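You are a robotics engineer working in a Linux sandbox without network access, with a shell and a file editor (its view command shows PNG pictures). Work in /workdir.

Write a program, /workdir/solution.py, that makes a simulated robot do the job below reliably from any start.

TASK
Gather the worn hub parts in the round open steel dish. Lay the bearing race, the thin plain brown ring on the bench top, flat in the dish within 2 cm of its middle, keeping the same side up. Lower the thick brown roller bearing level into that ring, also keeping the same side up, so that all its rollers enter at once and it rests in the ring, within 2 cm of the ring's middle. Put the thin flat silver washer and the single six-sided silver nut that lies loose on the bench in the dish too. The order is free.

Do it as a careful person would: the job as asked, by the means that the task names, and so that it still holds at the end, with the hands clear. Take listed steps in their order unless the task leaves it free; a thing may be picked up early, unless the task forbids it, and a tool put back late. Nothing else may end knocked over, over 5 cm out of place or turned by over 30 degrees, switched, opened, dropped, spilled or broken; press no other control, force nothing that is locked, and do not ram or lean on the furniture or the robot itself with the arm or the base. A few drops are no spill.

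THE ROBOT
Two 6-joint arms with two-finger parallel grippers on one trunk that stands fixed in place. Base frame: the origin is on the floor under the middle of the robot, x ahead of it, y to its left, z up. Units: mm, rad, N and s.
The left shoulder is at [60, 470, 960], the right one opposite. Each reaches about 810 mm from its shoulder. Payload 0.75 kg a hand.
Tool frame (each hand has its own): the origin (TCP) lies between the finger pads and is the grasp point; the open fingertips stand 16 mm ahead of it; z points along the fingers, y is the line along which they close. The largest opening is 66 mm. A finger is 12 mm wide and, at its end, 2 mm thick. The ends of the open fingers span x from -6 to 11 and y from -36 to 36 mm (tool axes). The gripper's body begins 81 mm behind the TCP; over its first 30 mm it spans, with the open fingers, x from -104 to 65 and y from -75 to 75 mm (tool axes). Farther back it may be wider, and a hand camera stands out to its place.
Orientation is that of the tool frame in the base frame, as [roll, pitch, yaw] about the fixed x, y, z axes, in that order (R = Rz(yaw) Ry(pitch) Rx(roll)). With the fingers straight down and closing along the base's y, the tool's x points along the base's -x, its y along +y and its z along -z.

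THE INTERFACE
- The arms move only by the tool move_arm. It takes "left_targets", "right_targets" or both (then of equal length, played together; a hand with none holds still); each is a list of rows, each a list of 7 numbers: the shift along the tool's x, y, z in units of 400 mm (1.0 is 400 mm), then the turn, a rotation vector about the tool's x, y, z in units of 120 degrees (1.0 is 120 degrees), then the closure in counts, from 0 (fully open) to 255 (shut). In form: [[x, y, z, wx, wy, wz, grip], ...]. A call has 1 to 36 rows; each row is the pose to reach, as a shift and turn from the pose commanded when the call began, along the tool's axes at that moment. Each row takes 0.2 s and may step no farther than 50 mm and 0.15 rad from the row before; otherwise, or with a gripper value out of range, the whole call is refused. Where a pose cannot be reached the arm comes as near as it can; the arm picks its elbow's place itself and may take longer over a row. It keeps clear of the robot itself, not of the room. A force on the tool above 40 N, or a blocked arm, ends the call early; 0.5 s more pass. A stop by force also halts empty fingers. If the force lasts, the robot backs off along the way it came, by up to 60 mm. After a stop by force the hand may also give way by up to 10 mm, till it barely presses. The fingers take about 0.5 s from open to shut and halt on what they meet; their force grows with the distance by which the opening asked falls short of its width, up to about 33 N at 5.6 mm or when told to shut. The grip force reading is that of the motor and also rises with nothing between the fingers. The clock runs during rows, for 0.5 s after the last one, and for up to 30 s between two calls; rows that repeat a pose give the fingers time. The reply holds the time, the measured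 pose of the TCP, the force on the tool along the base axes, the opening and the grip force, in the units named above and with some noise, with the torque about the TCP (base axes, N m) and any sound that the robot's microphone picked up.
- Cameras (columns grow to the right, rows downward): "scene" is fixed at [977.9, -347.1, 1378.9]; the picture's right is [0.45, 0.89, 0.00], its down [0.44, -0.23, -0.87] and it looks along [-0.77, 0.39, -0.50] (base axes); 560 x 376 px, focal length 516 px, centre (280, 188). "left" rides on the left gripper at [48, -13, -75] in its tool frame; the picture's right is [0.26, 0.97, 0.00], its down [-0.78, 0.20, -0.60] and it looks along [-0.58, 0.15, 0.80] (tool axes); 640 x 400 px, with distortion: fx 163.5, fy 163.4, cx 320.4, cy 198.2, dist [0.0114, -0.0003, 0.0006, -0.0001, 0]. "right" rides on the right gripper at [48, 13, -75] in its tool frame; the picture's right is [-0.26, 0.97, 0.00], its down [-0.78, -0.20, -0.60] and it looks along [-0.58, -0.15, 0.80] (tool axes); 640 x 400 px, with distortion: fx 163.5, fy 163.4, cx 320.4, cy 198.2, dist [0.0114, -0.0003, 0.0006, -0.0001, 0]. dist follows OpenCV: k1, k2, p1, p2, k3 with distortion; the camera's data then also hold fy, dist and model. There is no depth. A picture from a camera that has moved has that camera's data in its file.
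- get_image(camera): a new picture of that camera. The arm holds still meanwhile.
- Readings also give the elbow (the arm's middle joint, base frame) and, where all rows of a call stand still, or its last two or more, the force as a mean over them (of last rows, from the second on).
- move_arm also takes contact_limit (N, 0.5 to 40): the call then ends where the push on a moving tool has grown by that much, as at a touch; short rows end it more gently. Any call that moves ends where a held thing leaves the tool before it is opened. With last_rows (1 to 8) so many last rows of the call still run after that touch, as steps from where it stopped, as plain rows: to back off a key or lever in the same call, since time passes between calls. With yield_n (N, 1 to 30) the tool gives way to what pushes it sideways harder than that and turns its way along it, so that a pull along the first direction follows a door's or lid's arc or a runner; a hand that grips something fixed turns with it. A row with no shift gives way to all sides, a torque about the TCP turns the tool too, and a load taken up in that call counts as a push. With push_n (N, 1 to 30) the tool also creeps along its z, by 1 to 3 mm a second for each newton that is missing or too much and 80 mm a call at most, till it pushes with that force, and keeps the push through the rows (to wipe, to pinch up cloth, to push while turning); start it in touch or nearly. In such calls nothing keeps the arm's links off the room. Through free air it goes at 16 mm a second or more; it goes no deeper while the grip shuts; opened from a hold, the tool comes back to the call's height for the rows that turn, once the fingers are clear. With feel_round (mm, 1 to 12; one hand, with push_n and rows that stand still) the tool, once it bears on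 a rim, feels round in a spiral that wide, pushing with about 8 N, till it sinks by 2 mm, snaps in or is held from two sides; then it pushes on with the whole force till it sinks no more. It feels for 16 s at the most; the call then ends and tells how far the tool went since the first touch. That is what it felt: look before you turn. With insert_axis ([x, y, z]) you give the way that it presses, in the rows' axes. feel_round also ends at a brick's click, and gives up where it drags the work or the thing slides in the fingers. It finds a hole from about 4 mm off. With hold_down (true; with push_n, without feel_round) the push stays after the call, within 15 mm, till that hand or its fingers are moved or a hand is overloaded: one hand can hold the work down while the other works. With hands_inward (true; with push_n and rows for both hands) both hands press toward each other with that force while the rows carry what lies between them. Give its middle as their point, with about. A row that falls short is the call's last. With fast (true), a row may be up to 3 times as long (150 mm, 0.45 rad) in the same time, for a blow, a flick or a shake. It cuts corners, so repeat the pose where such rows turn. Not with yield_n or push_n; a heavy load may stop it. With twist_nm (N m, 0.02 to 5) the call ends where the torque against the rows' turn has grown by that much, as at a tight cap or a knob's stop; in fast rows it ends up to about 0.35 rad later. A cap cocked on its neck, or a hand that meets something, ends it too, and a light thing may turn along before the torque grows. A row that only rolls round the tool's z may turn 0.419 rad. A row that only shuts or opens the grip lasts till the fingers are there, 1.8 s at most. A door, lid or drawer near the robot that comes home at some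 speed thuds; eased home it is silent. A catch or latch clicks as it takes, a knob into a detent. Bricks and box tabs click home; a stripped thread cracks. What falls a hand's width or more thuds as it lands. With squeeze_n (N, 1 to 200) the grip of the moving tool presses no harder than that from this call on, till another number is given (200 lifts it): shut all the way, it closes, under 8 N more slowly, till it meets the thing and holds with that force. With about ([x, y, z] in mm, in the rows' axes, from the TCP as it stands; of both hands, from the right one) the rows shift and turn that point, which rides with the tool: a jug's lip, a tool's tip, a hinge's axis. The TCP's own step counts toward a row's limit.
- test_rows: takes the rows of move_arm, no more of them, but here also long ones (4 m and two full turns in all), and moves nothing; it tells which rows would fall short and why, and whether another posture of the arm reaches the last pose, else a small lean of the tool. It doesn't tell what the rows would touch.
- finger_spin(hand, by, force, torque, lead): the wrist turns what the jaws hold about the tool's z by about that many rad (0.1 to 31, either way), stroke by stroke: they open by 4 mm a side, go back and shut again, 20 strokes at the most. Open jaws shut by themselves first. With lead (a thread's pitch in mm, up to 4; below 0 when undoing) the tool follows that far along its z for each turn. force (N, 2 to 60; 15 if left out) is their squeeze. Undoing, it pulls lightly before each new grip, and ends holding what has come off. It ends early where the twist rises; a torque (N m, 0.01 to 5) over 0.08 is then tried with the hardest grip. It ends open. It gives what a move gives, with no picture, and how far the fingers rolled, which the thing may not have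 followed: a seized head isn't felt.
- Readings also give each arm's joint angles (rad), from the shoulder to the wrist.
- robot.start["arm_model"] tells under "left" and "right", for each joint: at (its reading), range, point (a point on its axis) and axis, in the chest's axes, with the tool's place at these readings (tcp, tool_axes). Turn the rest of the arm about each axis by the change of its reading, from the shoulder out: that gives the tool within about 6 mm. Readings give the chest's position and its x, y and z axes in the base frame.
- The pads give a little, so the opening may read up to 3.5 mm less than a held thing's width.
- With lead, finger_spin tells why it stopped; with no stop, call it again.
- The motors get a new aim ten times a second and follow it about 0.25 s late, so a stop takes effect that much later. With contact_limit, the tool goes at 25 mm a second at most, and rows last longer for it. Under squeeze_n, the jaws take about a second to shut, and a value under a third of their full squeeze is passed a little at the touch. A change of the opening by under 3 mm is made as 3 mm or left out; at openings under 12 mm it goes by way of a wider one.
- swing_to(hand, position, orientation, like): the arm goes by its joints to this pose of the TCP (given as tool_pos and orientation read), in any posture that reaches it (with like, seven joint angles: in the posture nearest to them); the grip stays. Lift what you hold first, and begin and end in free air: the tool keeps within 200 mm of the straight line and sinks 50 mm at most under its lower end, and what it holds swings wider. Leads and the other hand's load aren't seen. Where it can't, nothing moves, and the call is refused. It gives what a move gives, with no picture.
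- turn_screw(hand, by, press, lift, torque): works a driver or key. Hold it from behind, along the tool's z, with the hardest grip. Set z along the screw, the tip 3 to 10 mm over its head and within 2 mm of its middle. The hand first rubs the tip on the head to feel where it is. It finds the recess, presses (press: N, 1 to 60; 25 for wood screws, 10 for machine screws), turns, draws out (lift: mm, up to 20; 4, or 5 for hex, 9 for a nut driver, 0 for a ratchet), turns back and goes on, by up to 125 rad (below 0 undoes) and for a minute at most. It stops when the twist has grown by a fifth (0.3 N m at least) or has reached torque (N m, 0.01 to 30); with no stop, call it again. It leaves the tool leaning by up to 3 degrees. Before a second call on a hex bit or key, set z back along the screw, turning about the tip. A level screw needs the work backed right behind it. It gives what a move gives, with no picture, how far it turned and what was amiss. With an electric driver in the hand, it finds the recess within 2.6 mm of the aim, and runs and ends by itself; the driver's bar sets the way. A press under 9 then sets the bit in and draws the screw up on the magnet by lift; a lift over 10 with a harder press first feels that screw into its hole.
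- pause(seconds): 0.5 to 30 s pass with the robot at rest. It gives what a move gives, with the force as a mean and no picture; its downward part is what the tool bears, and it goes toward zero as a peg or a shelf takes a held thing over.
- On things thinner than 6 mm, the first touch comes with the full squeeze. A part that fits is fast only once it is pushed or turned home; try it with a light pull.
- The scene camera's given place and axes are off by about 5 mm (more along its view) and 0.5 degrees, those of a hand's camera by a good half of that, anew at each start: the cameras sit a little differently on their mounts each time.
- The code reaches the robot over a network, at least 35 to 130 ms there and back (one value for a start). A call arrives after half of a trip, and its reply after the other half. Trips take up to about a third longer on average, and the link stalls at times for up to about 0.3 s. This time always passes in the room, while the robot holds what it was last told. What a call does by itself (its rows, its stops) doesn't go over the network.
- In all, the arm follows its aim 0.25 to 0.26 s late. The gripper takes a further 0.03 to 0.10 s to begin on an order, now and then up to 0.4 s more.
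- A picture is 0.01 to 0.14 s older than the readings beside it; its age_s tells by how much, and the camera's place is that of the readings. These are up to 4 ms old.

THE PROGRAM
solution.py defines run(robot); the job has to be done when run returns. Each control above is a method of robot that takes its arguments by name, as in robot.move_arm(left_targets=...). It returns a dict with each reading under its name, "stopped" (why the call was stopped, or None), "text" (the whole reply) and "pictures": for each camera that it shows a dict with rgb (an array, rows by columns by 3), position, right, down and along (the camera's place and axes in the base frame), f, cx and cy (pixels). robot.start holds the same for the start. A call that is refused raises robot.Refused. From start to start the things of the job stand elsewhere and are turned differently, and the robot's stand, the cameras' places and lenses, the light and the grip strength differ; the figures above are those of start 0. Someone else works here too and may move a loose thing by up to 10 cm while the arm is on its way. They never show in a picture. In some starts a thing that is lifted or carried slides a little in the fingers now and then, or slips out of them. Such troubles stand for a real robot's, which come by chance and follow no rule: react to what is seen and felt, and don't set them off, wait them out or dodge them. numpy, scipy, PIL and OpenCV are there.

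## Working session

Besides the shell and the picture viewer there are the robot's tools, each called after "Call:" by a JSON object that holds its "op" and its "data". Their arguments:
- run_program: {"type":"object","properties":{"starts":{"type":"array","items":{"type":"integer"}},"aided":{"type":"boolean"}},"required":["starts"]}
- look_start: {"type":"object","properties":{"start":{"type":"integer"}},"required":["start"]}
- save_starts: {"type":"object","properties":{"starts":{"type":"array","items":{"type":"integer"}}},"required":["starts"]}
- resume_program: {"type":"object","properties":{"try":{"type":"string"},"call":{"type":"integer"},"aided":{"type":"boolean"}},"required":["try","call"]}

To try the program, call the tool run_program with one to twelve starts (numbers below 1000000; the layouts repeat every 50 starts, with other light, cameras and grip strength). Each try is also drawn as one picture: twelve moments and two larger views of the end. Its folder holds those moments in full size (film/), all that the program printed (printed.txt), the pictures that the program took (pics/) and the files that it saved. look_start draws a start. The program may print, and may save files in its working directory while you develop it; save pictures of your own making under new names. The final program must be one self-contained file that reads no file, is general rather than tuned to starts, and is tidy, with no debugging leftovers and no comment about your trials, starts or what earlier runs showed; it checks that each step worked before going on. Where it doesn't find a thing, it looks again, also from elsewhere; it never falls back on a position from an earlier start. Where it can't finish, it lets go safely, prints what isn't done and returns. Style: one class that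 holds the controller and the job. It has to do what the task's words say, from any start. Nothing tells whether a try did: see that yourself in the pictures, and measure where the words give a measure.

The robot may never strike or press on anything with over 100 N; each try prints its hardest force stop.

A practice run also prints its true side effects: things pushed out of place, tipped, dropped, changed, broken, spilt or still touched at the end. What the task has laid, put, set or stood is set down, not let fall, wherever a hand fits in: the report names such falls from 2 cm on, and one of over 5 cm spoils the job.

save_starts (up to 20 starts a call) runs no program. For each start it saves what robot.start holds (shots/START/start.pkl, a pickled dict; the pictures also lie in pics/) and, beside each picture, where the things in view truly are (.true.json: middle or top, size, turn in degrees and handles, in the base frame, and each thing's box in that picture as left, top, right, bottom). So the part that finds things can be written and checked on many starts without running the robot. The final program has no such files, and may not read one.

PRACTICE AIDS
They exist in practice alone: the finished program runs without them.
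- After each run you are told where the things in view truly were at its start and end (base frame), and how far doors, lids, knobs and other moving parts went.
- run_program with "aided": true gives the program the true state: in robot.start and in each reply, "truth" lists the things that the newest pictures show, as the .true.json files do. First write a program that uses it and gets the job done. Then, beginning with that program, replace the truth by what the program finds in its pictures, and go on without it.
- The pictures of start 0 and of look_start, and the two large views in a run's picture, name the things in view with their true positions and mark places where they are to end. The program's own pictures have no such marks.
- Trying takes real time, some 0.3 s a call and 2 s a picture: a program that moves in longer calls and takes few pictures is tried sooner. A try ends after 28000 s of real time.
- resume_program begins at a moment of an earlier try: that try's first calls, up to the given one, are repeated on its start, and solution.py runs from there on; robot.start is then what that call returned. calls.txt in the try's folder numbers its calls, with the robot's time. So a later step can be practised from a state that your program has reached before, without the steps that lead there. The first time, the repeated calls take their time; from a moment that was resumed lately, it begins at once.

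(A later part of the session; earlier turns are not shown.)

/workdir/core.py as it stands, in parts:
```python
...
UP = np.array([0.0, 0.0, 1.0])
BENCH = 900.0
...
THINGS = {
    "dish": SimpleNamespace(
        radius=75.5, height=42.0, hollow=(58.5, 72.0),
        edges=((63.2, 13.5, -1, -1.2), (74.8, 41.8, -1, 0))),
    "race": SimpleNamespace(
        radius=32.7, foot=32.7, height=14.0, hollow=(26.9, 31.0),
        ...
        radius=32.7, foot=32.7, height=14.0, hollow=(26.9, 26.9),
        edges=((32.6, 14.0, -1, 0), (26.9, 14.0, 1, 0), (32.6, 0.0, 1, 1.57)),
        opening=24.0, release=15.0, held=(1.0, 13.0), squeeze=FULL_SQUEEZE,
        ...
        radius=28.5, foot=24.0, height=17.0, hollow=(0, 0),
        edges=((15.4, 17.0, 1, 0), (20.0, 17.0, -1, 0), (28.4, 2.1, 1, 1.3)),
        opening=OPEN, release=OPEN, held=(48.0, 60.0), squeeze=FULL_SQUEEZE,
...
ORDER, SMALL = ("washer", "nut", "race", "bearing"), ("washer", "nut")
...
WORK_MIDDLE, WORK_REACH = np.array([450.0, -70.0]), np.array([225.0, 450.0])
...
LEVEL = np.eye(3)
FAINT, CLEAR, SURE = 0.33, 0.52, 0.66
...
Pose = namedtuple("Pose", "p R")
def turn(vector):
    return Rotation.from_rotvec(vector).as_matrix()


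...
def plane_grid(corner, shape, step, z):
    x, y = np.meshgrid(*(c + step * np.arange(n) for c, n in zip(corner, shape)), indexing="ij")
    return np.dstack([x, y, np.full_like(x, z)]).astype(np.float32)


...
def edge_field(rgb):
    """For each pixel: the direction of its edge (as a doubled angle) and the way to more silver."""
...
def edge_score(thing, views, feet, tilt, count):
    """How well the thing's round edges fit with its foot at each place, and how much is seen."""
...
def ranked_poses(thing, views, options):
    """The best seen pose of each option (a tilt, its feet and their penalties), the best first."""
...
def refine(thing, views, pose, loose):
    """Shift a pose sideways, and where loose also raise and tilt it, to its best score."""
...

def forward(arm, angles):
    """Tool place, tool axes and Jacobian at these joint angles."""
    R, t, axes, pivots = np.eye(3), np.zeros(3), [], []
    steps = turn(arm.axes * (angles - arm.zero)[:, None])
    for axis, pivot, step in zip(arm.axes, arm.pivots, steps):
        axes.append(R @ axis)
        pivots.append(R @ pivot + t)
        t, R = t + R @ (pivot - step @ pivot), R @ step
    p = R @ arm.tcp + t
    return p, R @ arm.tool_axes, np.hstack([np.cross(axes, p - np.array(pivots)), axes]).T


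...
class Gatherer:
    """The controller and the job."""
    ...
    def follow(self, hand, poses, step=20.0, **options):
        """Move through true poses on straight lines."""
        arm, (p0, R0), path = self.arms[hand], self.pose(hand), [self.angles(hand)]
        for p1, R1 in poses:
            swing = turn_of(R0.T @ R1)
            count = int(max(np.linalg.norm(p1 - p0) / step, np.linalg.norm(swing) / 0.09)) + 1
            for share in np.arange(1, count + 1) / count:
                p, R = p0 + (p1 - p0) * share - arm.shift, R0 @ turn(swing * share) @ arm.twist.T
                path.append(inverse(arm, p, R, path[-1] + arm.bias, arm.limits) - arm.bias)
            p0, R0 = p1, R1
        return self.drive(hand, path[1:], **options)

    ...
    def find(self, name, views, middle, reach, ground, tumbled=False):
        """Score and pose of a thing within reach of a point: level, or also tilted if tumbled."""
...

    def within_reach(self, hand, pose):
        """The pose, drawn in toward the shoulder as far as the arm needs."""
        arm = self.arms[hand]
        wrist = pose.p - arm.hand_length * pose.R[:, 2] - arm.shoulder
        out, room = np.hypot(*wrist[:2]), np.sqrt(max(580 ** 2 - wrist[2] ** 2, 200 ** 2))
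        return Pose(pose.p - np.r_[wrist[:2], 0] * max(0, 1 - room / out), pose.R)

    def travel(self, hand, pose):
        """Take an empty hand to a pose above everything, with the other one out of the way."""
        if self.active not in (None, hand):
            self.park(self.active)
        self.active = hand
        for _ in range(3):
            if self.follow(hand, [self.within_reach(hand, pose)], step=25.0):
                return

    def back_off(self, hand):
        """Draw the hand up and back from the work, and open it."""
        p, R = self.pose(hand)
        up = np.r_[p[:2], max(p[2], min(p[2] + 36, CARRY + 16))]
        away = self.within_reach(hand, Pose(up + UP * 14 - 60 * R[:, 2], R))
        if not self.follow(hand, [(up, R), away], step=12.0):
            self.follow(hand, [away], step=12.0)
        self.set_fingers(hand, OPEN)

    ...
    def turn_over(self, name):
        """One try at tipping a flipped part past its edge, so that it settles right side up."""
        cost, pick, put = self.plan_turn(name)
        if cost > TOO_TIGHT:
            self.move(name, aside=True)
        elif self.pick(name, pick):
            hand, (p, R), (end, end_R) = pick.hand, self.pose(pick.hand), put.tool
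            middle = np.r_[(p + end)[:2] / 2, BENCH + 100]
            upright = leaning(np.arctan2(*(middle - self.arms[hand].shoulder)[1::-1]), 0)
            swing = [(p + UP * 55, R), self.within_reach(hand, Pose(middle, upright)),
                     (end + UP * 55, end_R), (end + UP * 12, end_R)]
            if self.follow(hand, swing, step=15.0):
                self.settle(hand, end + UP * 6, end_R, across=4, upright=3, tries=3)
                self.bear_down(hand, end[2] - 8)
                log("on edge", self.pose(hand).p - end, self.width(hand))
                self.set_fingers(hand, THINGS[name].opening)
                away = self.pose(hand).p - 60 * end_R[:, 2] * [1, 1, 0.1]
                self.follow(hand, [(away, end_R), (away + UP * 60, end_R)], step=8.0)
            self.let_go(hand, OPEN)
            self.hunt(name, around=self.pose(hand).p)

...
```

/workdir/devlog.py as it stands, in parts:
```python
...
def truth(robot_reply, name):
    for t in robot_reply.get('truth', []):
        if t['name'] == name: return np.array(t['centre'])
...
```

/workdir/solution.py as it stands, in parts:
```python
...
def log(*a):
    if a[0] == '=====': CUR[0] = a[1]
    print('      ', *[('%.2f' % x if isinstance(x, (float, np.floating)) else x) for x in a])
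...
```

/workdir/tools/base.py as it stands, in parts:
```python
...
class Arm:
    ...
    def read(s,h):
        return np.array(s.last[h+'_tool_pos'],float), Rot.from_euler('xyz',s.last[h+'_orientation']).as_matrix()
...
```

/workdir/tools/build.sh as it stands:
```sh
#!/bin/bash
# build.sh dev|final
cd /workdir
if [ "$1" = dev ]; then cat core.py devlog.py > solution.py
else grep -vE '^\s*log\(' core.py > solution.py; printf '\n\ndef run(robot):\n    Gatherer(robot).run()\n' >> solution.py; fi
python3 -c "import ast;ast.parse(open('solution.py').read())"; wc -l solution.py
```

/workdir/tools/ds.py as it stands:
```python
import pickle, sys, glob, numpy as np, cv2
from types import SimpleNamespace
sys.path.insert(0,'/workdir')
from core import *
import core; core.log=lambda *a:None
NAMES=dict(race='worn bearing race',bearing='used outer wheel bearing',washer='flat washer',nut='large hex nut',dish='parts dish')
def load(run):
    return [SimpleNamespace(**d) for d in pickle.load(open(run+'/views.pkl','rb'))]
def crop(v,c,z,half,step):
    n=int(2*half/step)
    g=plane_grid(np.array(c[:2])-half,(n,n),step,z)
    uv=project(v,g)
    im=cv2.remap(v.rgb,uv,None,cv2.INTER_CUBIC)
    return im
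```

```bash
cd /workdir && grep -h 'TRUE\|on edge\|IKMISS\|turn ' runs/046*/out.txt | cut -c1-170; cat > tools/fl1.py <<'E'
import sys; sys.path.insert(0,'/workdir/tools')
from ds import *
rows=[]
for run in sorted(glob.glob('/workdir/runs/04[56]*')):
    V=load(run)
    for part,h in (('bearing',17),('race',14)):
        vs=[v for v in V if v.tag.endswith(part) and v.truth[NAMES[part]]['tilt']==180][-4:]
        if len(vs)<4: continue
        rows.append(np.hstack([crop(v,v.truth[NAMES[part]]['centre'],900+h,42,0.4) for v in vs[:3]]))
if len(rows)%2: rows.append(rows[0]*0)
cv2.imwrite('/tmp/o.png',np.vstack([np.hstack(rows[i:i+2]) for i in range(0,len(rows),2)])[...,::-1])
E
python3 tools/fl1.py
```

```text
       turn bearing ['2.7 1.5', 'inf inf']
       on edge [ 0.2  0.2 -0.7] 55.40
TRUE {'name': 'used outer wheel bearing', 'centre': [465.0, -271.0, 908.0], 'size': [57.0, 56.0, 17.0], 'yaw': -8.0, 'tilt': 180, 'foot_top_z': [900.0, 917.0]}
       turn race ['2.7 -0.0', '2.7 1.3', '2.7 1.3', '2.7 -0.0']
   IKMISS [431.1  76.5 998.5] [-2.   2.4 -7.4] 2 [ 87  89  40 -18 196 -30]
   IKMISS [434.1  74.4 998.1] [-12.4  15.3 -38.2] 9 [ 89  95  40 -23 203 -40]
   IKMISS [437.1  72.3 997.7] [-21.8  27.6 -59.9] 15 [ 90 101  40 -29 209 -50]
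   IKMISS [440.   70.1 997.3] [-30.2  39.2 -76.2] 21 [ 91 106  40 -35 214 -61]
   IKMISS [443.   68.  996.9] [-37.1  49.6 -88.8] 26 [ 93 110  40 -41 219 -72]
   IKMISS [446.   65.8 996.5] [-40.2  55.6 -96.9] 29 [ 94 113  40 -48 220 -83]
   IKMISS [449.   63.7 996.1] [ -41.7   59.4 -101.8] 31 [ 95 115  40 -53 220 -93]
   IKMISS [452.   61.6 995.7] [ -43.4   62.7 -104.9] 33 [  97  116   40  -59  220 -103]
   IKMISS [455.   59.4 995.3] [ -40.6   60.1 -103.3] 31 [  98  116   40  -63  216 -111]
   IKMISS [458.   57.3 994.9] [-36.3  54.9 -99.2] 28 [  99  115   40  -66  211 -117]
   IKMISS [460.9  55.2 994.5] [-31.3  48.6 -93.2] 25 [ 100  114   40  -69  206 -123]
   IKMISS [463.9  53.  994.1] [-26.1  41.3 -85.3] 22 [ 101  112   40  -71  200 -128]
   IKMISS [466.9  50.9 993.7] [-20.6  33.3 -75. ] 18 [ 102  110   40  -74  194 -133]
   IKMISS [469.9  48.7 993.3] [-15.   24.6 -61.9] 14 [ 102  108   40  -76  188 -137]
   IKMISS [472.9  46.6 992.9] [ -9.3  15.5 -44.6] 10 [ 103  106   40  -78  181 -141]
   IKMISS [475.9  44.5 992.6] [ -3.6   6.  -20.9] 4 [ 104  102   40  -80  174 -145]
       on edge [ 0.3 -1.8 -3.5] 4.80
   IKMISS [ 445.5   21.6 1008.3] [-1.   1.9 -7.7] 1 [ 109   96   40  -77  173 -118]
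   IKMISS [ 445.4   22.4 1009.8] [ -4.5   8.5 -28.6] 6 [ 109   99   40  -75  177 -113]
   IKMISS [ 445.3   23.2 1011.4] [ -7.7  14.4 -43.5] 9 [ 108  101   40  -72  181 -108]
   IKMISS [ 445.1   24.  1012.9] [-10.7  19.6 -54.6] 12 [ 107  102   40  -70  184 -101]
   IKMISS [ 445.    24.7 1014.4] [-13.4  23.8 -62.8] 14 [106 102  40 -67 186 -95]
   IKMISS [ 444.9   25.5 1015.9] [-15.5  27.1 -68.6] 15 [105 103  40 -64 188 -88]
   IKMISS [ 444.7   26.3 1017.4] [-17.   29.1 -72. ] 16 [104 102  40 -61 190 -80]
   IKMISS [ 444.6   27.1 1018.9] [-17.9  29.9 -73.3] 16 [103 102  40 -58 190 -72]
   IKMISS [ 444.4   27.8 1020.4] [-17.9  29.2 -72.3] 16 [102 101  40 -54 190 -63]
   IKMISS [ 444.3   28.6 1022. ] [-17.   27.2 -69. ] 15 [101  99  40 -51 189 -55]
   IKMISS [ 444.2   29.4 1023.5] [-15.2  23.8 -63.1] 13 [100  97  40 -47 188 -46]
   IKMISS [ 444.    30.2 1025. ] [-12.5  19.1 -54.4] 11 [ 99  95  40 -44 185 -37]
   IKMISS [ 443.9   30.9 1026.5] [ -9.   13.4 -42. ] 8 [ 98  92  40 -40 182 -27]
   IKMISS [ 443.8   31.7 1028. ] [ -4.7   6.9 -24.8] 5 [ 97  88  40 -37 178 -18]
TRUE {'name': 'worn bearing race', 'centre': [495.0, -4.0, 907.0], 'size': [66.0, 64.0, 14.0], 'yaw': -117.0, 'tilt': 180, 'foot_top_z': [900.0, 914.0]}
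       turn bearing ['2.7 6.3', 'inf inf']
       on edge [-0.1 -0.6 -2.1] 55.50
TRUE {'name': 'used outer wheel bearing', 'centre': [353.0, -237.0, 908.0], 'size': [57.0, 56.0, 17.0], 'yaw': 146.0, 'tilt': 180, 'foot_top_z': [900.0, 917.0]}
       turn race ['7.6 7.3', '9.8 6.6', '2.7 5.3', '2.7 0.6']
       on edge [ 1.1  0.3 -3. ] 8.00
TRUE {'name': 'worn bearing race', 'centre': [462.0, 111.0, 907.0], 'size': [66.0, 64.0, 14.0], 'yaw': 69.0, 'tilt': 180, 'foot_top_z': [900.0, 914.0]}
       turn bearing ['2.7 0.6', 'inf inf']
       on edge [ 0.9  1.4 -1. ] 55.90
TRUE {'name': 'used outer wheel bearing', 'centre': [461.0, -165.0, 908.0], 'size': [57.0, 56.0, 17.0], 'yaw': -87.0, 'tilt': 180, 'foot_top_z': [900.0, 917.0]}
       turn race ['inf inf', 'inf inf', '2.7 -0.4', '2.7 -0.4']
       on edge [-0.2  0.2 -4. ] 7.40
TRUE {'name': 'worn bearing race', 'centre': [487.0, 253.0, 907.0], 'size': [66.0, 64.0, 14.0], 'yaw': -130.0, 'tilt': 180, 'foot_top_z': [900.0, 914.0]}
```

View /tmp/o.png

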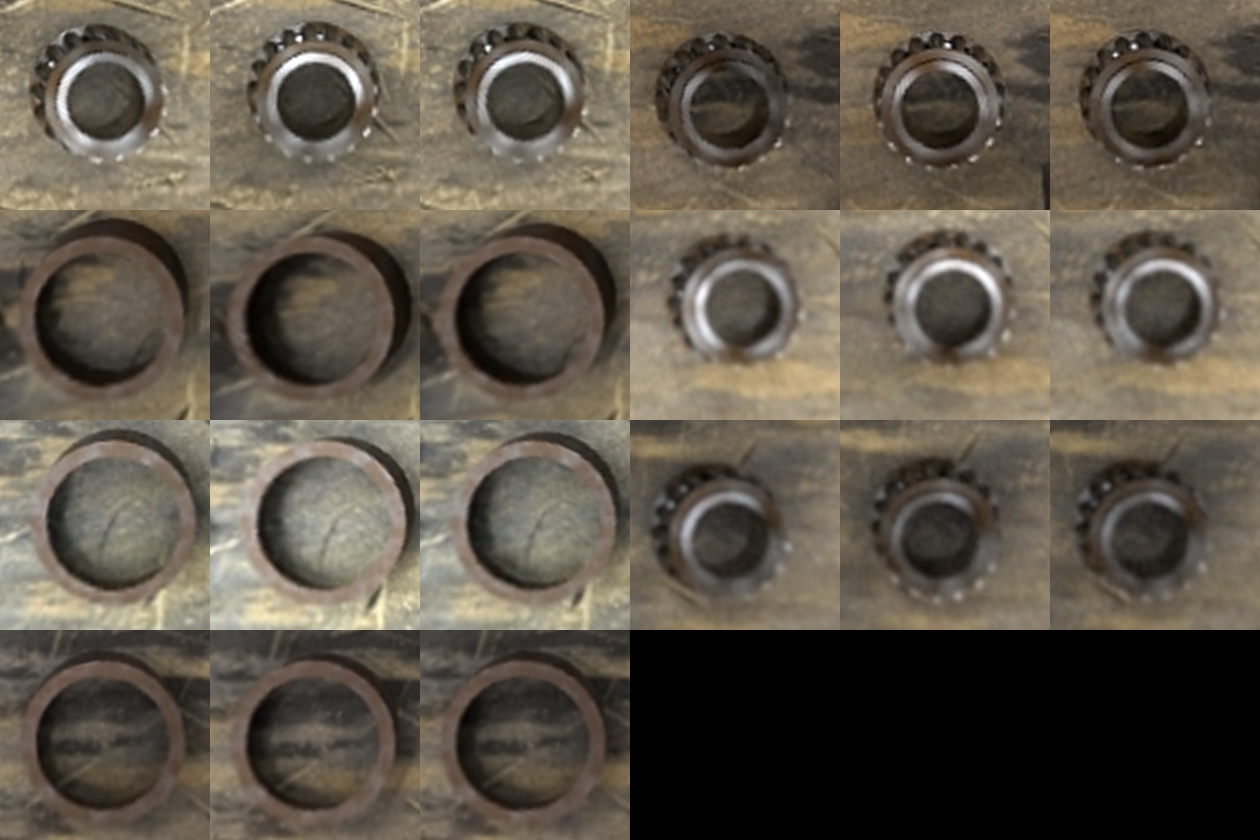

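```bash
cd /workdir && cat > tools/fl2.py <<'E'
import sys; sys.path.insert(0,'/workdir/tools')
from ds import *
np.set_printoptions(precision=2,suppress=True,linewidth=220)
S={'bearing':[],'race':[]}
for run in sorted(glob.glob('/workdir/runs/04[56]*')):
    V=load(run)
    for part in S:
        vs=[v for v in V if v.tag.endswith(part) and v.truth[NAMES[part]]['tilt']==180][-4:]
        if len(vs)<4: continue
        for v in vs: v.field=edge_field(v.rgb)
        th=THINGS['flipped '+part]; c=np.r_[vs[0].truth[NAMES[part]]['centre'][:2],900.]
        sc,pose=refine(th,vs,Pose(c,LEVEL),False); print(part,sc,pose.p-c)
        S[part].append((vs,pose))
for part,hs,slant in (('bearing',(17,16,15,14,13),0),('bearing',(0,1,2,3,4),1.3),('race',(14,13),0),('race',(0,),1.57),('race',(0,),-1.57)):
    rs=np.arange(14,30,0.75) if part=='bearing' else np.arange(25,35,0.5)
    print(part,slant,'   ',rs)
    for h in hs:
        out=[]
        for sign in (0,1):
            out.append([np.mean([edge_score(SimpleNamespace(edges=((r,h,sign,slant),)),vs,p.p[None],LEVEL,48)[0][0] for vs,p in S[part]]) for r in rs])
        out=np.array(out); print(' h',h,'line  ',out[0]); print('      silver',out[1]-out[0])
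E
python3 tools/fl2.py; python3 - <<'E'
import sys; sys.path.insert(0,'/workdir/tools')
from ds import *
D,A=pickle.load(open('/workdir/runs/046_start301/drives.pkl','rb'))
a=SimpleNamespace(**A['right'])
for e in (0.2,0.4,0.5):
    q=a.zero.copy(); q[2]=e; p,R,_=forward(a,q); print(e,np.linalg.norm(p-a.hand_length*R[:,2]-a.shoulder))
E
```

```text
bearing 0.9844387902858615 [-1.49  0.2   0.  ]
bearing 0.8925721912922574 [ 1.93 -2.26  0.  ]
race 0.898163018792698 [ 1.25 -1.57  0.  ]
bearing 0.896175885591845 [-2.6   3.36  0.  ]
race 0.8617668308245686 [-1.03  3.19  0.  ]
bearing 0.8289807907246625 [ 6.18 -2.12  0.  ]
race 0.9037324825273257 [ 3.05 -1.08  0.  ]
bearing 0     [14.   14.75 15.5  16.25 17.   17.75 18.5  19.25 20.   20.75 21.5  22.25 23.   23.75 24.5  25.25 26.   26.75 27.5  28.25 29.   29.75]
 h 17 line   [0.54 0.79 0.86 0.7  0.36 0.1  0.22 0.42 0.43 0.32 0.24 0.22 0.27 0.34 0.36 0.29 0.18 0.12 0.11 0.11 0.11 0.13]
      silver [ 0.3   0.37  0.38  0.33  0.21  0.   -0.18 -0.27 -0.26 -0.16 -0.05 -0.   -0.03 -0.09 -0.13 -0.12 -0.07 -0.01  0.03  0.06  0.08  0.11]
 h 16 line   [0.52 0.77 0.86 0.71 0.38 0.16 0.27 0.41 0.4  0.29 0.2  0.21 0.31 0.39 0.36 0.25 0.16 0.13 0.13 0.12 0.12 0.14]
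      silver [ 0.28  0.36  0.38  0.34  0.21  0.01 -0.18 -0.27 -0.26 -0.17 -0.07 -0.02 -0.04 -0.08 -0.11 -0.1  -0.06 -0.02  0.02  0.05  0.08  0.11]
 h 15 line   [0.49 0.73 0.82 0.68 0.41 0.27 0.33 0.4  0.36 0.26 0.17 0.2  0.34 0.43 0.36 0.21 0.13 0.14 0.15 0.14 0.13 0.15]
      silver [ 0.26  0.35  0.37  0.33  0.2   0.01 -0.16 -0.25 -0.24 -0.17 -0.09 -0.05 -0.05 -0.07 -0.08 -0.07 -0.05 -0.02  0.01  0.04  0.08  0.11]
 h 14 line   [0.47 0.67 0.74 0.63 0.46 0.39 0.4  0.38 0.31 0.23 0.16 0.2  0.36 0.44 0.35 0.19 0.11 0.15 0.17 0.16 0.15 0.17]
      silver [ 0.24  0.32  0.35  0.3   0.18  0.01 -0.13 -0.21 -0.21 -0.16 -0.11 -0.08 -0.07 -0.07 -0.06 -0.04 -0.02 -0.01  0.01  0.04  0.07  0.1 ]
 h 13 line   [0.44 0.59 0.64 0.57 0.5  0.49 0.47 0.37 0.28 0.21 0.16 0.21 0.35 0.43 0.34 0.17 0.11 0.15 0.19 0.19 0.18 0.19]
      silver [ 0.21  0.29  0.32  0.27  0.15  0.01 -0.1  -0.17 -0.17 -0.15 -0.13 -0.12 -0.1  -0.07 -0.04 -0.01  0.    0.01  0.01  0.03  0.07  0.1 ]
bearing 1.3     [14.   14.75 15.5  16.25 17.   17.75 18.5  19.25 20.   20.75 21.5  22.25 23.   23.75 24.5  25.25 26.   26.75 27.5  28.25 29.   29.75]
 h 0 line   [0.38 0.38 0.34 0.31 0.29 0.28 0.3  0.31 0.29 0.25 0.2  0.16 0.13 0.08 0.04 0.03 0.07 0.22 0.41 0.51 0.47 0.33]
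      silver [-0.07 -0.09 -0.09 -0.07 -0.07 -0.08 -0.1  -0.13 -0.15 -0.16 -0.17 -0.17 -0.15 -0.11 -0.06 -0.    0.07  0.15  0.22  0.24  0.22  0.17]
 h 1 line   [0.38 0.41 0.38 0.33 0.3  0.28 0.29 0.3  0.31 0.28 0.23 0.17 0.14 0.09 0.05 0.02 0.04 0.18 0.38 0.51 0.5  0.35]
      silver [-0.05 -0.09 -0.1  -0.08 -0.07 -0.08 -0.1  -0.13 -0.15 -0.17 -0.18 -0.18 -0.16 -0.12 -0.08 -0.02  0.06  0.15  0.22  0.25  0.23  0.17]
 h 2 line   [0.37 0.42 0.41 0.36 0.33 0.3  0.28 0.29 0.32 0.31 0.26 0.2  0.14 0.1  0.05 0.02 0.02 0.14 0.35 0.51 0.51 0.37]
      silver [-0.03 -0.07 -0.09 -0.09 -0.07 -0.08 -0.1  -0.13 -0.16 -0.17 -0.18 -0.18 -0.16 -0.13 -0.09 -0.03  0.06  0.15  0.22  0.26  0.24  0.18]
 h 3 line   [0.35 0.42 0.44 0.4  0.35 0.31 0.28 0.28 0.31 0.33 0.3  0.23 0.15 0.11 0.06 0.01 0.   0.11 0.32 0.5  0.52 0.39]
      silver [ 0.   -0.05 -0.09 -0.09 -0.08 -0.08 -0.1  -0.13 -0.16 -0.18 -0.19 -0.18 -0.17 -0.14 -0.1  -0.04  0.04  0.14  0.22  0.26  0.24  0.18]
 h 4 line   [ 0.33  0.4   0.46  0.45  0.39  0.33  0.28  0.26  0.3   0.34  0.33  0.26  0.18  0.11  0.07  0.01 -0.01  0.08  0.29  0.47  0.52  0.41]
      silver [ 0.04 -0.03 -0.07 -0.09 -0.09 -0.09 -0.1  -0.13 -0.16 -0.18 -0.19 -0.18 -0.17 -0.15 -0.11 -0.04  0.04  0.13  0.22  0.26  0.24  0.18]
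race 0     [25.  25.5 26.  26.5 27.  27.5 28.  28.5 29.  29.5 30.  30.5 31.  31.5 32.  32.5 33.  33.5 34.  34.5]
 h 14 line   [0.41 0.58 0.72 0.8  0.79 0.7  0.53 0.35 0.21 0.11 0.07 0.08 0.16 0.3  0.46 0.57 0.6  0.54 0.42 0.3 ]
      silver [ 0.03  0.12  0.18  0.22  0.23  0.22  0.18  0.14  0.1   0.07  0.04  0.02 -0.02 -0.06 -0.1  -0.11 -0.1  -0.08 -0.03  0.04]
 h 13 line   [0.38 0.52 0.65 0.74 0.75 0.68 0.55 0.41 0.29 0.19 0.14 0.14 0.22 0.35 0.47 0.55 0.55 0.48 0.37 0.29]
      silver [-0.02  0.07  0.15  0.2   0.22  0.22  0.2   0.17  0.13  0.1   0.06  0.01 -0.05 -0.09 -0.12 -0.12 -0.1  -0.06  0.01  0.08]
race 1.57     [25.  25.5 26.  26.5 27.  27.5 28.  28.5 29.  29.5 30.  30.5 31.  31.5 32.  32.5 33.  33.5 34.  34.5]
 h 0 line   [0.28 0.26 0.25 0.26 0.29 0.33 0.38 0.4  0.4  0.37 0.33 0.33 0.39 0.5  0.62 0.7  0.68 0.56 0.39 0.23]
      silver [-0.04 -0.05 -0.07 -0.09 -0.12 -0.15 -0.17 -0.19 -0.19 -0.17 -0.11 -0.03  0.08  0.19  0.27  0.32  0.33  0.3   0.24  0.17]
race -1.57     [25.  25.5 26.  26.5 27.  27.5 28.  28.5 29.  29.5 30.  30.5 31.  31.5 32.  32.5 33.  33.5 34.  34.5]
 h 0 line   [0.41 0.42 0.43 0.42 0.4  0.37 0.33 0.3  0.28 0.29 0.31 0.34 0.37 0.4  0.4  0.4  0.39 0.4  0.41 0.41]
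      silver [-0.21 -0.2  -0.18 -0.16 -0.14 -0.12 -0.1  -0.09 -0.08 -0.08 -0.08 -0.08 -0.09 -0.08 -0.07 -0.05 -0.02  0.02  0.05  0.08]
0.2 605.7904032305282
0.4 602.6414017037548
0.5 598.8047771662885
```

```bash
cd /workdir && python3 - <<'E'
s=open('core.py').read()
def rep(a,b,n=1):
    global s
    assert s.count(a)==n,(a,s.count(a))
    s=s.replace(a,b)
rep("edges=((32.6, 14.0, -1, 0), (26.9, 14.0, 1, 0), (32.6, 0.0, 1, 1.57)),","edges=((32.8, 14.0, -0.5, 0), (26.8, 14.0, 1, 0), (32.6, 0.0, 1, 1.57)),")
rep("edges=((15.4, 17.0, 1, 0), (20.0, 17.0, -1, 0), (28.4, 2.1, 1, 1.3)),","edges=((15.3, 16.6, 1, 0), (19.6, 17.0, -1, 0), (28.5, 2.0, 1, 1.3)),")
open('core.py','w').write(s)
E
cat > tools/fl3.py <<'E'
import sys; sys.path.insert(0,'/workdir/tools')
from ds import *
def best(name,vs,c,z,reach=9):
    th=THINGS[name]; feet=plane_grid(c[:2]-reach,(2*reach+1,)*2,1.0,z).reshape(-1,3).astype(float)
    p=ranked_poses(th,vs,[(LEVEL,feet,0)])[0]; return refine(th,vs,p,False)[0]
for run in sorted(glob.glob('/workdir/runs/04[056]*')+glob.glob('/workdir/runs/03[578]*')):
    V=load(run)
    for part in ('bearing','race'):
        idx=[k for k,v in enumerate(V) if v.tag.endswith(part) and ('hunt' in v.tag or '/04' in run and run.split('/')[-1][:3] in('045','046') and not v.tag.startswith('pick'))]
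        for k in idx[::2]:
            vs=V[k:k+2]; t=vs[-1].truth.get(NAMES[part])
            if not t or t['tilt'] not in (0,180) or len(vs)<2: continue
            for v in vs: v.field=edge_field(v.rgb)
            c=np.array(t['centre']); z=t['foot_top_z'][0]
            print(run.split('/')[-1],part,'tilt',t['tilt'],'z',z,'upright %.2f flipped %.2f'%(best(part,vs,c,z),best('flipped '+part,vs,c,z)))
E
python3 tools/fl3.py | sort -k2,2 -k4,4n
```

```text
035_start202 bearing tilt 0 z 900.0 upright 0.92 flipped 0.58
035_start207 bearing tilt 0 z 900.0 upright 0.87 flipped 0.61
037_start218 bearing tilt 0 z 900.0 upright 0.86 flipped 0.54
037_start218 bearing tilt 0 z 900.0 upright 0.86 flipped 0.58
040_start211 bearing tilt 0 z 900.0 upright 0.93 flipped 0.59
040_start211 bearing tilt 0 z 918.0 upright 0.73 flipped 0.48
040_start211 bearing tilt 0 z 918.0 upright 0.74 flipped 0.48
045_start80 bearing tilt 180 z 900.0 upright 0.54 flipped 0.93
045_start80 bearing tilt 180 z 900.0 upright 0.55 flipped 0.92
046_start301 bearing tilt 180 z 900.0 upright 0.49 flipped 0.88
046_start301 bearing tilt 180 z 900.0 upright 0.49 flipped 0.90
046_start305 bearing tilt 180 z 900.0 upright 0.57 flipped 0.87
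046_start305 bearing tilt 180 z 900.0 upright 0.59 flipped 0.87
046_start316 bearing tilt 180 z 900.0 upright 0.52 flipped 0.81
046_start316 bearing tilt 180 z 900.0 upright 0.53 flipped 0.82
035_start202 race tilt 0 z 900.0 upright 0.75 flipped 0.37
035_start205 race tilt 0 z 900.0 upright -0.00 flipped -0.00
035_start205 race tilt 0 z 900.0 upright -0.00 flipped -0.00
035_start205 race tilt 0 z 900.0 upright 0.02 flipped 0.02
035_start205 race tilt 0 z 900.0 upright 0.05 flipped 0.08
035_start205 race tilt 0 z 900.0 upright 0.06 flipped 0.06
035_start205 race tilt 0 z 900.0 upright 0.06 flipped 0.10
035_start205 race tilt 0 z 900.0 upright 0.07 flipped 0.05
035_start205 race tilt 0 z 900.0 upright 0.07 flipped 0.07
035_start205 race tilt 0 z 900.0 upright 0.12 flipped 0.12
035_start205 race tilt 0 z 900.0 upright 0.16 flipped 0.20
035_start205 race tilt 0 z 900.0 upright 0.17 flipped 0.23
035_start205 race tilt 0 z 900.0 upright 0.21 flipped 0.22
035_start205 race tilt 0 z 900.0 upright 0.22 flipped 0.33
035_start205 race tilt 0 z 900.0 upright 0.44 flipped 0.32
035_start205 race tilt 0 z 900.0 upright 0.49 flipped 0.39
035_start205 race tilt 0 z 900.0 upright 0.50 flipped 0.43
035_start205 race tilt 0 z 900.0 upright 0.51 flipped 0.35
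035_start205 race tilt 0 z 914.0 upright 0.37 flipped 0.41
040_start211 race tilt 0 z 900.0 upright 0.79 flipped 0.41
040_start211 race tilt 0 z 900.0 upright 0.82 flipped 0.37
040_start211 race tilt 0 z 900.0 upright 0.82 flipped 0.41
045_start80 race tilt 0 z 900.0 upright 0.86 flipped 0.44
045_start80 race tilt 0 z 900.0 upright 0.90 flipped 0.43
046_start301 race tilt 180 z 900.0 upright 0.56 flipped 0.81
046_start301 race tilt 180 z 900.0 upright 0.57 flipped 0.82
046_start305 race tilt 180 z 900.0 upright 0.58 flipped 0.82
046_start305 race tilt 180 z 900.0 upright 0.61 flipped 0.79
046_start316 race tilt 180 z 900.0 upright 0.49 flipped 0.82
046_start316 race tilt 180 z 900.0 upright 0.49 flipped 0.84
```

```bash
cd /workdir && python3 - <<'E'
s=open('core.py').read()
def rep(a,b,n=1):
    global s
    assert s.count(a)==n,(a,s.count(a))
    s=s.replace(a,b)
rep('''    def within_reach(self, hand, pose):
        """The pose, drawn in toward the shoulder as far as the arm needs."""
        arm = self.arms[hand]
        wrist = pose.p - arm.hand_length * pose.R[:, 2] - arm.shoulder
        out, room = np.hypot(*wrist[:2]), np.sqrt(max(580 ** 2 - wrist[2] ** 2, 200 ** 2))
        return Pose(pose.p - np.r_[wrist[:2], 0] * max(0, 1 - room / out), pose.R)

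''','')
rep('''def forward(arm, angles):''','''def within_reach(arm, p, R, span=580):
    """The tool's pose, drawn in until the wrist is no farther than this from the shoulder."""
    wrist = p - arm.hand_length * R[:, 2] - arm.shoulder
    out, room = np.hypot(*wrist[:2]), np.sqrt(max(span ** 2 - wrist[2] ** 2, 200 ** 2))
    return Pose(p - np.r_[wrist[:2], 0] * max(0, 1 - room / out), R)


def forward(arm, angles):''')
rep('''                p, R = p0 + (p1 - p0) * share - arm.shift, R0 @ turn(swing * share) @ arm.twist.T
''','''                p, R = within_reach(arm, p0 + (p1 - p0) * share - arm.shift,
                                    R0 @ turn(swing * share) @ arm.twist.T, span=600)
''')
rep("[self.within_reach(hand, pose)]","[within_reach(self.arms[hand], *pose)]")
rep("self.within_reach(hand, Pose(up + UP * 14 - 60 * R[:, 2], R))","within_reach(self.arms[hand], up + UP * 14 - 60 * R[:, 2], R)")
rep("self.within_reach(hand, Pose(middle, upright)),","within_reach(self.arms[hand], middle, upright),")
open('core.py','w').write(s)
E
cat > tools/inj_flip1.py <<'E'

_gather = Gatherer.gather; _find = Gatherer.find
def gather(self):
    for name in ("dish", *ORDER):
        score, pose = self.find(name, self.keys, WORK_MIDDLE, WORK_REACH, BENCH)
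        if score > CLEAR: self.poses[name] = pose
    places = []
    for name in ('bearing', 'race'):
        for k in range(3):
            if name in self.poses:
                log('=====', 'flip-' + name)
                self.free_places = [np.r_[self.poses[name].p[:2], BENCH]]
                if k == 0: places += self.free_places
                self.turn_over(name)
    self.free_places = places
    Gatherer.find = lambda self, name, views, *a, **k: (0, None) if views is self.keys else _find(self, name, views, *a, **k)
    _gather(self)
Gatherer.gather = gather
E
tools/build.sh dev; cat tools/inj_flip1.py >> solution.py
```

```text
1415 solution.py
```

Call:
{"op": "run_program", "data": {"starts": [351,80], "aided": true}}

```text
start 351: the program ran to its end; ended at 563 s after 261 calls; force stops 0; side effects: flat washer was let fall 4 cm into its place; picture: runs/047_start351/film.png
truly, at the start (base frame, mm): worn bearing race middle [498.0, 2.0, 907.0], turned 44.0 degrees; dish top [519.0, -144.0, 914.0], turned -175.0 degrees; used outer wheel bearing middle [471.0, -275.0, 908.0], turned -37.0 degrees; flat washer middle [384.0, -27.0, 901.0], turned -93.0 degrees; parts dish middle [519.0, -144.0, 921.0], turned -175.0 degrees; large hex nut middle [370.0, -200.0, 905.0], turned -90.0 degrees; red shop rag middle [430.0, 529.0, 903.0], its own corners [[311.0, 644.0, 901.0], [316.0, 417.0, 901.0], [549.0, 418.0, 901.0], [550.0, 644.0, 901.0]], 97% lying open; grease brush middle [399.0, 363.0, 904.0], turned -89.0 degrees; hub dust cap middle [610.0, 530.0, 920.0], turned -90.0 degrees; hand ratchet drive square middle [550.0, 310.0, 921.0], turned to -0.0 degrees (shut 0.0, open 360.0); hand ratchet reverse lever middle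 [546.0, 281.0, 919.0], turned to -30.0 degrees (shut -30.0, open 30.0); hub dust cap middle [630.0, 620.0, 920.0], turned -90.0 degrees; cordless ratchet drive square middle [680.0, 350.0, 931.0], turned to 0.0 degrees (shut 0.0, open 360.0); hand ratchet middle [550.0, 218.0, 910.0], turned -90.0 degrees; short socket middle [641.0, -496.0, 918.0], turned -103.0 degrees; short socket middle [633.0, -524.0, 918.0], turned -105.0 degrees
truly, at the end (base frame, mm): worn bearing race middle [526.0, -132.0, 921.0], turned 52.0 degrees; dish top [519.0, -144.0, 914.0], turned -175.0 degrees; used outer wheel bearing middle [526.0, -132.0, 926.0], turned -43.0 degrees; flat washer middle [474.0, -155.0, 915.0], turned -118.0 degrees; parts dish middle [519.0, -144.0, 921.0], turned -175.0 degrees; large hex nut middle [510.0, -186.0, 919.0], turned -47.0 degrees; grease brush middle [399.0, 363.0, 904.0], turned -89.0 degrees; red shop rag middle [430.0, 529.0, 903.0], its own corners [[311.0, 644.0, 901.0], [316.0, 417.0, 901.0], [549.0, 418.0, 901.0], [550.0, 644.0, 901.0]], 97% lying open; hand ratchet drive square middle [550.0, 310.0, 921.0], turned to -0.0 degrees (shut 0.0, open 360.0); hand ratchet reverse lever middle [546.0, 281.0, 919.0], turned to -30.0 degrees (shut -30.0, open 30.0); hand ratchet middle [550.0, 218.0, 910.0], turned -90.0 degrees; short socket middle [641.0, -496.0, 918.0], turned -103.0 degrees; short socket middle [633.0, -524.0, 918.0], turned -105.0 degrees; short socket middle [624.0, -550.0, 918.0], turned -109.0 degrees; short socket middle [604.0, -616.0, 917.0], turned -107.0 degrees; socket tray middle [654.0, -518.0, 919.0], turned -105.0 degrees
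truly, parts that move: hand ratchet drive square turns from 0 (shut) to 360 (open) degrees: -0 at the start, -0 to -0 on the way, -0 at the end; hand ratchet reverse lever turns from -30 (shut) to 30 (open) degrees: -30 at the start, -30 to -30 on the way, -30 at the end; cordless ratchet drive square turns from 0 (shut) to 360 (open) degrees: 0 at the start, 0 to 0 on the way, 0 at the end; cordless ratchet trigger slides from 0 (shut) to 4 (open) mm: -0 at the start, -0 to -0 on the way, -0 at the end; cordless ratchet reverse lever turns from -30 (shut) to 30 (open) degrees: -30 at the start, -30 to -30 on the way, -30 at the end
All parts are in the dish.

start 80: the program ran to its end; ended at 714 s after 353 calls; force stops 0; side effects: none; picture: runs/047_start80/film.png
truly, at the start (base frame, mm): worn bearing race middle [450.0, 60.0, 907.0], turned -90.0 degrees; dish top [478.0, -64.0, 914.0], turned 1.0 degrees; used outer wheel bearing middle [379.0, -262.0, 908.0], turned 73.0 degrees; flat washer middle [339.0, -25.0, 901.0], turned 172.0 degrees; parts dish middle [478.0, -64.0, 921.0], turned 1.0 degrees; large hex nut middle [370.0, -150.0, 905.0], turned -90.0 degrees; hand ratchet middle [550.0, 268.0, 910.0], turned -90.0 degrees; grease brush middle [398.0, 413.0, 904.0], turned -89.0 degrees; hand ratchet drive square middle [550.0, 360.0, 921.0], turned to -0.0 degrees (shut 0.0, open 360.0)
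truly, at the end (base frame, mm): worn bearing race middle [476.0, -64.0, 921.0], turned -53.0 degrees; dish top [478.0, -64.0, 914.0], turned 0.0 degrees; used outer wheel bearing middle [476.0, -64.0, 926.0], turned 48.0 degrees; flat washer middle [515.0, -33.0, 915.0], turned 55.0 degrees; parts dish middle [478.0, -64.0, 921.0], turned 0.0 degrees; large hex nut middle [525.0, -74.0, 919.0], turned -118.0 degrees; grease brush middle [398.0, 413.0, 904.0], turned -89.0 degrees; red shop rag middle [430.0, 579.0, 903.0], its own corners [[311.0, 694.0, 901.0], [316.0, 467.0, 901.0], [549.0, 468.0, 901.0], [550.0, 694.0, 901.0]], 97% lying open; hand ratchet drive square middle [550.0, 360.0, 921.0], turned to -0.0 degrees (shut 0.0, open 360.0); hand ratchet reverse lever middle [546.0, 331.0, 919.0], turned to -30.0 degrees (shut -30.0, open 30.0); hand ratchet middle [550.0, 268.0, 910.0], turned -90.0 degrees; short socket middle [625.0, -500.0, 918.0], turned -109.0 degrees; short socket middle [633.0, -474.0, 918.0], turned -105.0 degrees; short socket middle [618.0, -524.0, 918.0], turned -35.0 degrees; short socket middle [641.0, -446.0, 918.0], turned -103.0 degrees; hub dust cap middle [610.0, 580.0, 920.0], turned -90.0 degrees
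truly, parts that move: hand ratchet drive square turns from 0 (shut) to 360 (open) degrees: -0 at the start, -0 to -0 on the way, -0 at the end; universal joint head turns from -28 (shut) to 28 (open) degrees: 13 at the start, 13 to 13 on the way, 13 at the end; hand ratchet reverse lever turns from -30 (shut) to 30 (open) degrees: -30 at the start, -30 to -30 on the way, -30 at the end; cordless ratchet trigger slides from 0 (shut) to 4 (open) mm: -0 at the start, -0 to -0 on the way, -0 at the end; cordless ratchet drive square turns from 0 (shut) to 360 (open) degrees: 0 at the start, 0 to 0 on the way, 0 at the end; cordless ratchet reverse lever turns from -30 (shut) to 30 (open) degrees: -30 at the start, -30 to -30 on the way, -30 at the end
All parts are in the dish.
```

```bash
cd /workdir && for r in runs/047*; do echo $r; grep -E '=====|HUNT|STOP|on edge|turn |closed|IKMISS' $r/out.txt | cut -c1-150; done
```

```text
runs/047_start351
       ===== flip-bearing
       turn bearing ['2.7 1.6', 'inf inf']
       closed 55.20 33.30 [0.9 0.3 0.6]
       on edge [ 0.6  1.2 -0.7] 55.20
   HUNT flipped bearing [ 468.2 -269.7  900. ] 0 TRUE [468.0, -270.0, 908.0] 180 [900.0, 917.0]
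       ===== flip-race
       turn race ['2.7 -0.1', '2.7 1.2', '2.7 1.1', '2.7 -0.2']
       closed 5.00 33.40 [-0.5 -0.7  1.3]
       on edge [ 0.3 -3.2 -3.2] 5.00
   HUNT flipped race [488.9  -0.4 900. ] 0 TRUE [490.0, 0.0, 907.0] 180 [900.0, 914.0]
       ===== washer 1 False
       closed 24.60 9.10 [-1.3  0.7  0.3]
   STOP 77 move_arm stopped in row 11 (right hand): the held thing left the tool; the commanded pose is now the measured one
   HUNT washer [ 478.5 -151.4  914. ] 0 TRUE [480.0, -151.0, 915.0] 0 [914.0, 916.0]
       ===== washer 2 False
       closed 24.60 8.90 [0.6 1.2 0.2]
       ===== nut 1 False
       closed 17.80 32.60 [-0.9  0.3  0.2]
       ===== race 1 False
       turn flipped race ['2.7 -0.1', '2.7 1.1', '2.7 1.1', '2.7 -0.2']
       closed 10.30 33.30 [ 0.4  0.8 -1.5]
       on edge [-0.2 -1.  -4. ] 10.20
   HUNT race [488.1   5.6 900. ] 0 TRUE [489.0, 5.0, 907.0] 0 [900.0, 914.0]
       ===== race 2 False
       closed 6.40 33.10 [-0.1 -1.3 -1. ]
   STOP 167 move_arm stopped in row 6 (right hand): the held thing left the tool; the commanded pose is now the measured one
   HUNT race [474.   27.2 900. ] 0 TRUE [475.0, 28.0, 907.0] 0 [900.0, 914.0]
       ===== race 3 False
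       closed 6.50 33.00 [-0.8  0.8 -1. ]
       ===== bearing 1 False
       turn flipped bearing ['2.7 0.3', 'inf 0.3']
       closed 55.60 33.00 [ 0.6 -0.2  1. ]
       on edge [ 2.2 -1.1  0.5] 53.90
   HUNT bearing [481.4   6.4 900. ] 0 TRUE [482.0, 6.0, 908.0] 0 [900.0, 917.0]
       ===== bearing 2 False
       closed 55.20 33.20 [-0.1  0.3 -1.2]
runs/047_start80
       ===== flip-bearing
       turn bearing ['2.7 5.1', 'inf inf']
       closed 55.30 24.00 [1.6 1.5 0.5]
   STOP 28 move_arm stopped in row 5 (right hand): the held thing left the tool; the commanded pose is now the measured one
   HUNT bearing [ 377.9 -253.7  900. ] 0 TRUE [379.0, -254.0, 908.0] 0 [900.0, 917.0]
       ===== flip-bearing
       turn bearing ['2.7 5.0', 'inf inf']
       closed 55.30 24.10 [1.2 1.  0.4]
       on edge [ 0.7 -1.5 -2.7] 55.30
   HUNT flipped bearing [ 375.1 -251.8  900. ] 0 TRUE [376.0, -252.0, 908.0] 180 [900.0, 917.0]
       ===== flip-race
       turn race ['3.8 83.0', '11.6 7.4', '2.7 12.2', '2.7 1.8']
       closed 7.60 24.70 [ 1.3  0.5 -0.8]
   STOP 65 move_arm stopped in row 5 (left hand): the held thing left the tool; the commanded pose is now the measured one
   HUNT race [448.1  58.5 900. ] 0 TRUE [450.0, 57.0, 907.0] 0 [900.0, 914.0]
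       ===== flip-race
       turn race ['3.8 83.0', '15.8 6.7', '2.7 17.4', '2.7 1.8']
       closed 7.80 23.80 [-0.4  0.  -1.3]
       on edge [-0.9 -1.  -5.4] 7.20
   HUNT flipped race [444.8  58.  900. ] 0 TRUE [447.0, 57.0, 907.0] 180 [900.0, 914.0]
       ===== washer 1 False
       closed 24.60 11.90 [0.3 0.7 0.2]
   STOP 110 move_arm stopped in row 7 (right hand): the held thing left the tool; the commanded pose is now the measured one
   HUNT washer [387.9 -59.6 900. ] 0 TRUE [390.0, -60.0, 901.0] 180 [900.0, 902.0]
       ===== washer 2 False
       closed 24.50 8.40 [1.2 0.7 1.1]
       ===== nut 1 False
       closed 18.10 24.10 [ 0.2 -0.4 -0.1]
       ===== race 1 False
       turn flipped race ['3.3 5.5', '12.4 5.5', '2.7 7.4', '2.7 1.5']
       closed 9.10 24.30 [ 0.4 -0.   0. ]
       on edge [-1.5 -3.1 -2.2] 7.60
   HUNT race [437.3  66.9 900. ] 0 TRUE [440.0, 65.0, 907.0] 0 [900.0, 914.0]
       ===== race 2 False
       closed 6.60 24.20 [ 0.3 -0.6 -0.5]
   STOP 190 move_arm stopped in row 10 (right hand): the held thing left the tool; the commanded pose is now the measured one
   HUNT race [478.1 -43.7 914. ] 0 TRUE [480.0, -45.0, 922.0] 2 [914.0, 930.0]
       ===== race 3 False
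       closed 6.80 24.30 [ 0.6  0.  -2.1]
       ===== bearing 1 False
       turn flipped bearing ['2.7 3.3', 'inf 2.4']
       closed 55.40 24.30 [0.5 0.  1. ]
       on edge [ 1.1  0.1 -0.7] 55.10
   HUNT bearing [420.7  75.3 900. ] 0 TRUE [423.0, 74.0, 908.0] 0 [900.0, 917.0]
       ===== bearing 2 False
       closed 55.70 23.80 [0.5 0.6 1. ]
   STOP 256 move_arm stopped in row 4 (right hand): the held thing left the tool; the commanded pose is now the measured one
   HUNT bearing [456.9 -51.8 921.6] 17 TRUE [461.0, -54.0, 929.0] 17 [910.0, 949.0]
       ===== bearing 4 True
       closed 55.30 24.00 [-0.4  1.1 -0.3]
       ===== race 5 False
       closed 6.30 24.30 [ 1.2 -0.  -0.1]
       ===== bearing 3 False
       closed 55.30 24.00 [ 1.  -0.2 -0.8]
```

```bash
cd /workdir && awk '/===== washer 1/,/===== nut 1/' runs/047_start351/out.txt | grep -v 'find ' | cut -c1-170
```

```text
       ===== washer 1 False
       plan washer 5.87 ('right', array([6., 6.]), '0.2 5.6')
   66 t160 l to [ 330.  400. 1100.] err [-1.5  3.   1.3] [ 0.2 -0.5  0.2] el 1.78 F [11 -4  6] w 66.0 0.2
   67 t164 r to [ 378.5  -34.2 1020.7] err [ 0.1 -1.3  0.5] [ 0.2  0.1 -0.1] el 0.81 F [-16 -22 -10] w 66.0 0.0
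   68 look r sup 998 shift [-0.3  1.6 -0.4] twist [-0.1  0.3  0.1] cpu 1.2
   69 t168 r to [386.1 -24.2 944.3] err [0.7 0.6 1. ] [ 0.3  0.1 -0. ] el 0.97 F [3 3 6] w 66.0 0.1
   70 look r sup 862 shift [-0.3  1.5 -0.3] twist [-0.1  0.3  0.1] cpu 0.9
   72 t172 r to [386.  -24.1 920.3] err [-0.6 -0.2 -0.4] [0.  0.2 0.1] el 1.04 F [3 4 6] w 40.0 0.0
   73 t173 r to [386.  -24.1 912.3] err [-0.5 -0.3  4.3] [ 0.1 -0.   0. ] el 1.05 F [ 9 10 17] w 39.8 0.0
       closed 24.60 9.10 [-1.3  0.7  0.3]
   76 t180 r to [391.7 -33.2 977.3] err [-0.6  1.   0.7] [-0.3  0.1 -0. ] el 0.89 F [-2 -1 -9] w 24.6 9.4
   STOP 77 move_arm stopped in row 11 (right hand): the held thing left the tool; the commanded pose is now the measured one
   77 t183 r to [ 477.5 -153.3  977.3] err [ 0.6  2.1 -2.8] [-0.1  0.1  0.2] el 1.07 F [9 7 5] w 9.5 0.1
   78 t184 r to [ 478.1 -151.2  967.4] err [-0.   0.1 -3.8] [-0.3  0.4  0. ] el 1.09 F [3 3 7] w 0.0 25.5
   79 t185 r to [ 478.1 -151.2  956.6] err [-0.1 -0.6 -5. ] [-0.1  0.2  0.2] el 1.13 F [18 16  2] w 0.0 25.8
   80 t186 r to [ 478.1 -151.2  944.6] err [-1.  -1.1 -2.5] [-0.3  0.  -0.1] el 1.17 F [4 1 6] w 0.0 25.5
   81 t187 r to [ 478.1 -151.2  935.2] err [-1.  -1.5 -3.4] [-0.2  0.2  0.1] el 1.19 F [3 4 6] w 0.0 26.0
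   82 t188 r to [ 478.1 -151.2  924.8] err [ 0.4 -0.6  6.6] [ 0.4 -0.2 -0. ] el 1.20 F [-1  1 16] w 0.0 26.5
   84 t193 r to [ 472.3 -153.8 1041.6] err [-0.2  0.5 -4.9] [-0.1  0.3  0.2] el 0.89 F [-18 -14 -10] w 31.0 0.0
   86 t197 r to [ 448.3 -184.6 1040. ] err [-1.1  0.7 -2.4] [-0.3  0.4 -0.2] el 1.24 F [18 13  6] w 66.0 0.0
   87 look r sup 1137 shift [-0.5  2.  -0.4] twist [-0.   0.3  0.1] cpu 1.2
   88 t201 r to [ 438.5 -171.8 1040. ] err [ 0.5 -0.4 -0.1] [-0.1 -0.1 -0.2] el 1.24 F [-14 -13  -9] w 66.0 0.0
   89 look r sup 2172 shift [-0.2  2.  -0.3] twist [-0.1  0.3  0.1] cpu 1.7
   HUNT washer [ 478.5 -151.4  914. ] 0 TRUE [480.0, -151.0, 915.0] 0 [914.0, 916.0]
       ===== washer 2 False
       plan washer 7.00 ('right', array([6., 6.]), '1.3 5.6')
   90 t206 r to [ 476.5 -152.  1020.7] err [-0.6 -2.3 -1.4] [-0.1  0.2  0.2] el 0.94 F [-20 -13  -9] w 66.0 0.0
   91 look r sup 2143 shift [-0.8  2.  -0.2] twist [-0.   0.2  0.1] cpu 1.7
   92 t209 r to [ 482.8 -149.8  958.3] err [-0.6 -0.  -0. ] [-0.   0.2  0.1] el 1.09 F [3 3 5] w 66.0 0.1
   93 look r sup 1015 shift [-0.7  1.7 -0.2] twist [-0.1  0.2  0.1] cpu 1.2
   95 t215 r to [ 482.5 -149.7  934.3] err [-1.1 -0.   1.2] [-0.1  0.2 -0.1] el 1.15 F [4 2 6] w 39.8 0.0
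   96 t216 r to [ 482.5 -149.7  926.3] err [0.1 1.2 3.8] [0.  0.1 0.2] el 1.15 F [ 9  7 17] w 39.6 0.1
       closed 24.60 8.90 [0.6 1.2 0.2]
   99 t222 r to [ 483.1 -148.6  977.3] err [ 0.4 -0.2 -3.3] [-0.3  0.3 -0.4] el 1.04 F [-1  1 -9] w 24.6 8.9
  100 t222 r to [ 477.5 -154.4  977.3] err [0.4 0.8 1. ] [ 0.2 -0.2  0.3] el 1.08 F [21 17  6] w 24.6 9.2
  101 look r sup 1480 shift [-0.6  1.9 -0.1] twist [-0.1  0.2  0. ] cpu 1.3
  102 t226 r to [ 477.5 -154.4  938.3] err [ 0.1 -1.8 -0.1] [ 0.1 -0.1 -0. ] el 1.20 F [3 3 7] w 24.6 8.6
  103 t226 r nu [ 477.5 -154.4  938.3] err [-0.1  0.5 -2.3] [ 0.3 -0.3 -0. ] el 1.20 F [6 2 5] w 24.6 8.3
  104 look r sup 755 shift [-0.5  1.8  0.1] twist [-0.1  0.2  0.1] cpu 0.9
  105 t229 r to [ 477.5 -154.4  927.8] err [-0.8 -0.   3.1] [ 0.1 -0.2 -0. ] el 1.22 F [ 1 -1  9] w 24.6 9.2
       before [-0.8 -0.   0.6]
  106 t230 r to [ 476.7 -154.5  927.8] err [0.8 0.8 2.8] [ 0.2 -0.1  0. ] el 1.21 F [ 7  6 14] w 24.6 8.4
       down [0.  0.8 0.4]
  108 t235 r to [ 471.  -155.7 1040.5] err [-0.7  1.5  1.1] [0.1 0.2 0.1] el 0.90 F [-18 -14 -10] w 30.6 0.2
  110 look r sup 2821 shift [-0.6  2.1 -0.5] twist [-0.1  0.2  0.1] cpu 2.0
       ===== nut 1 False
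```

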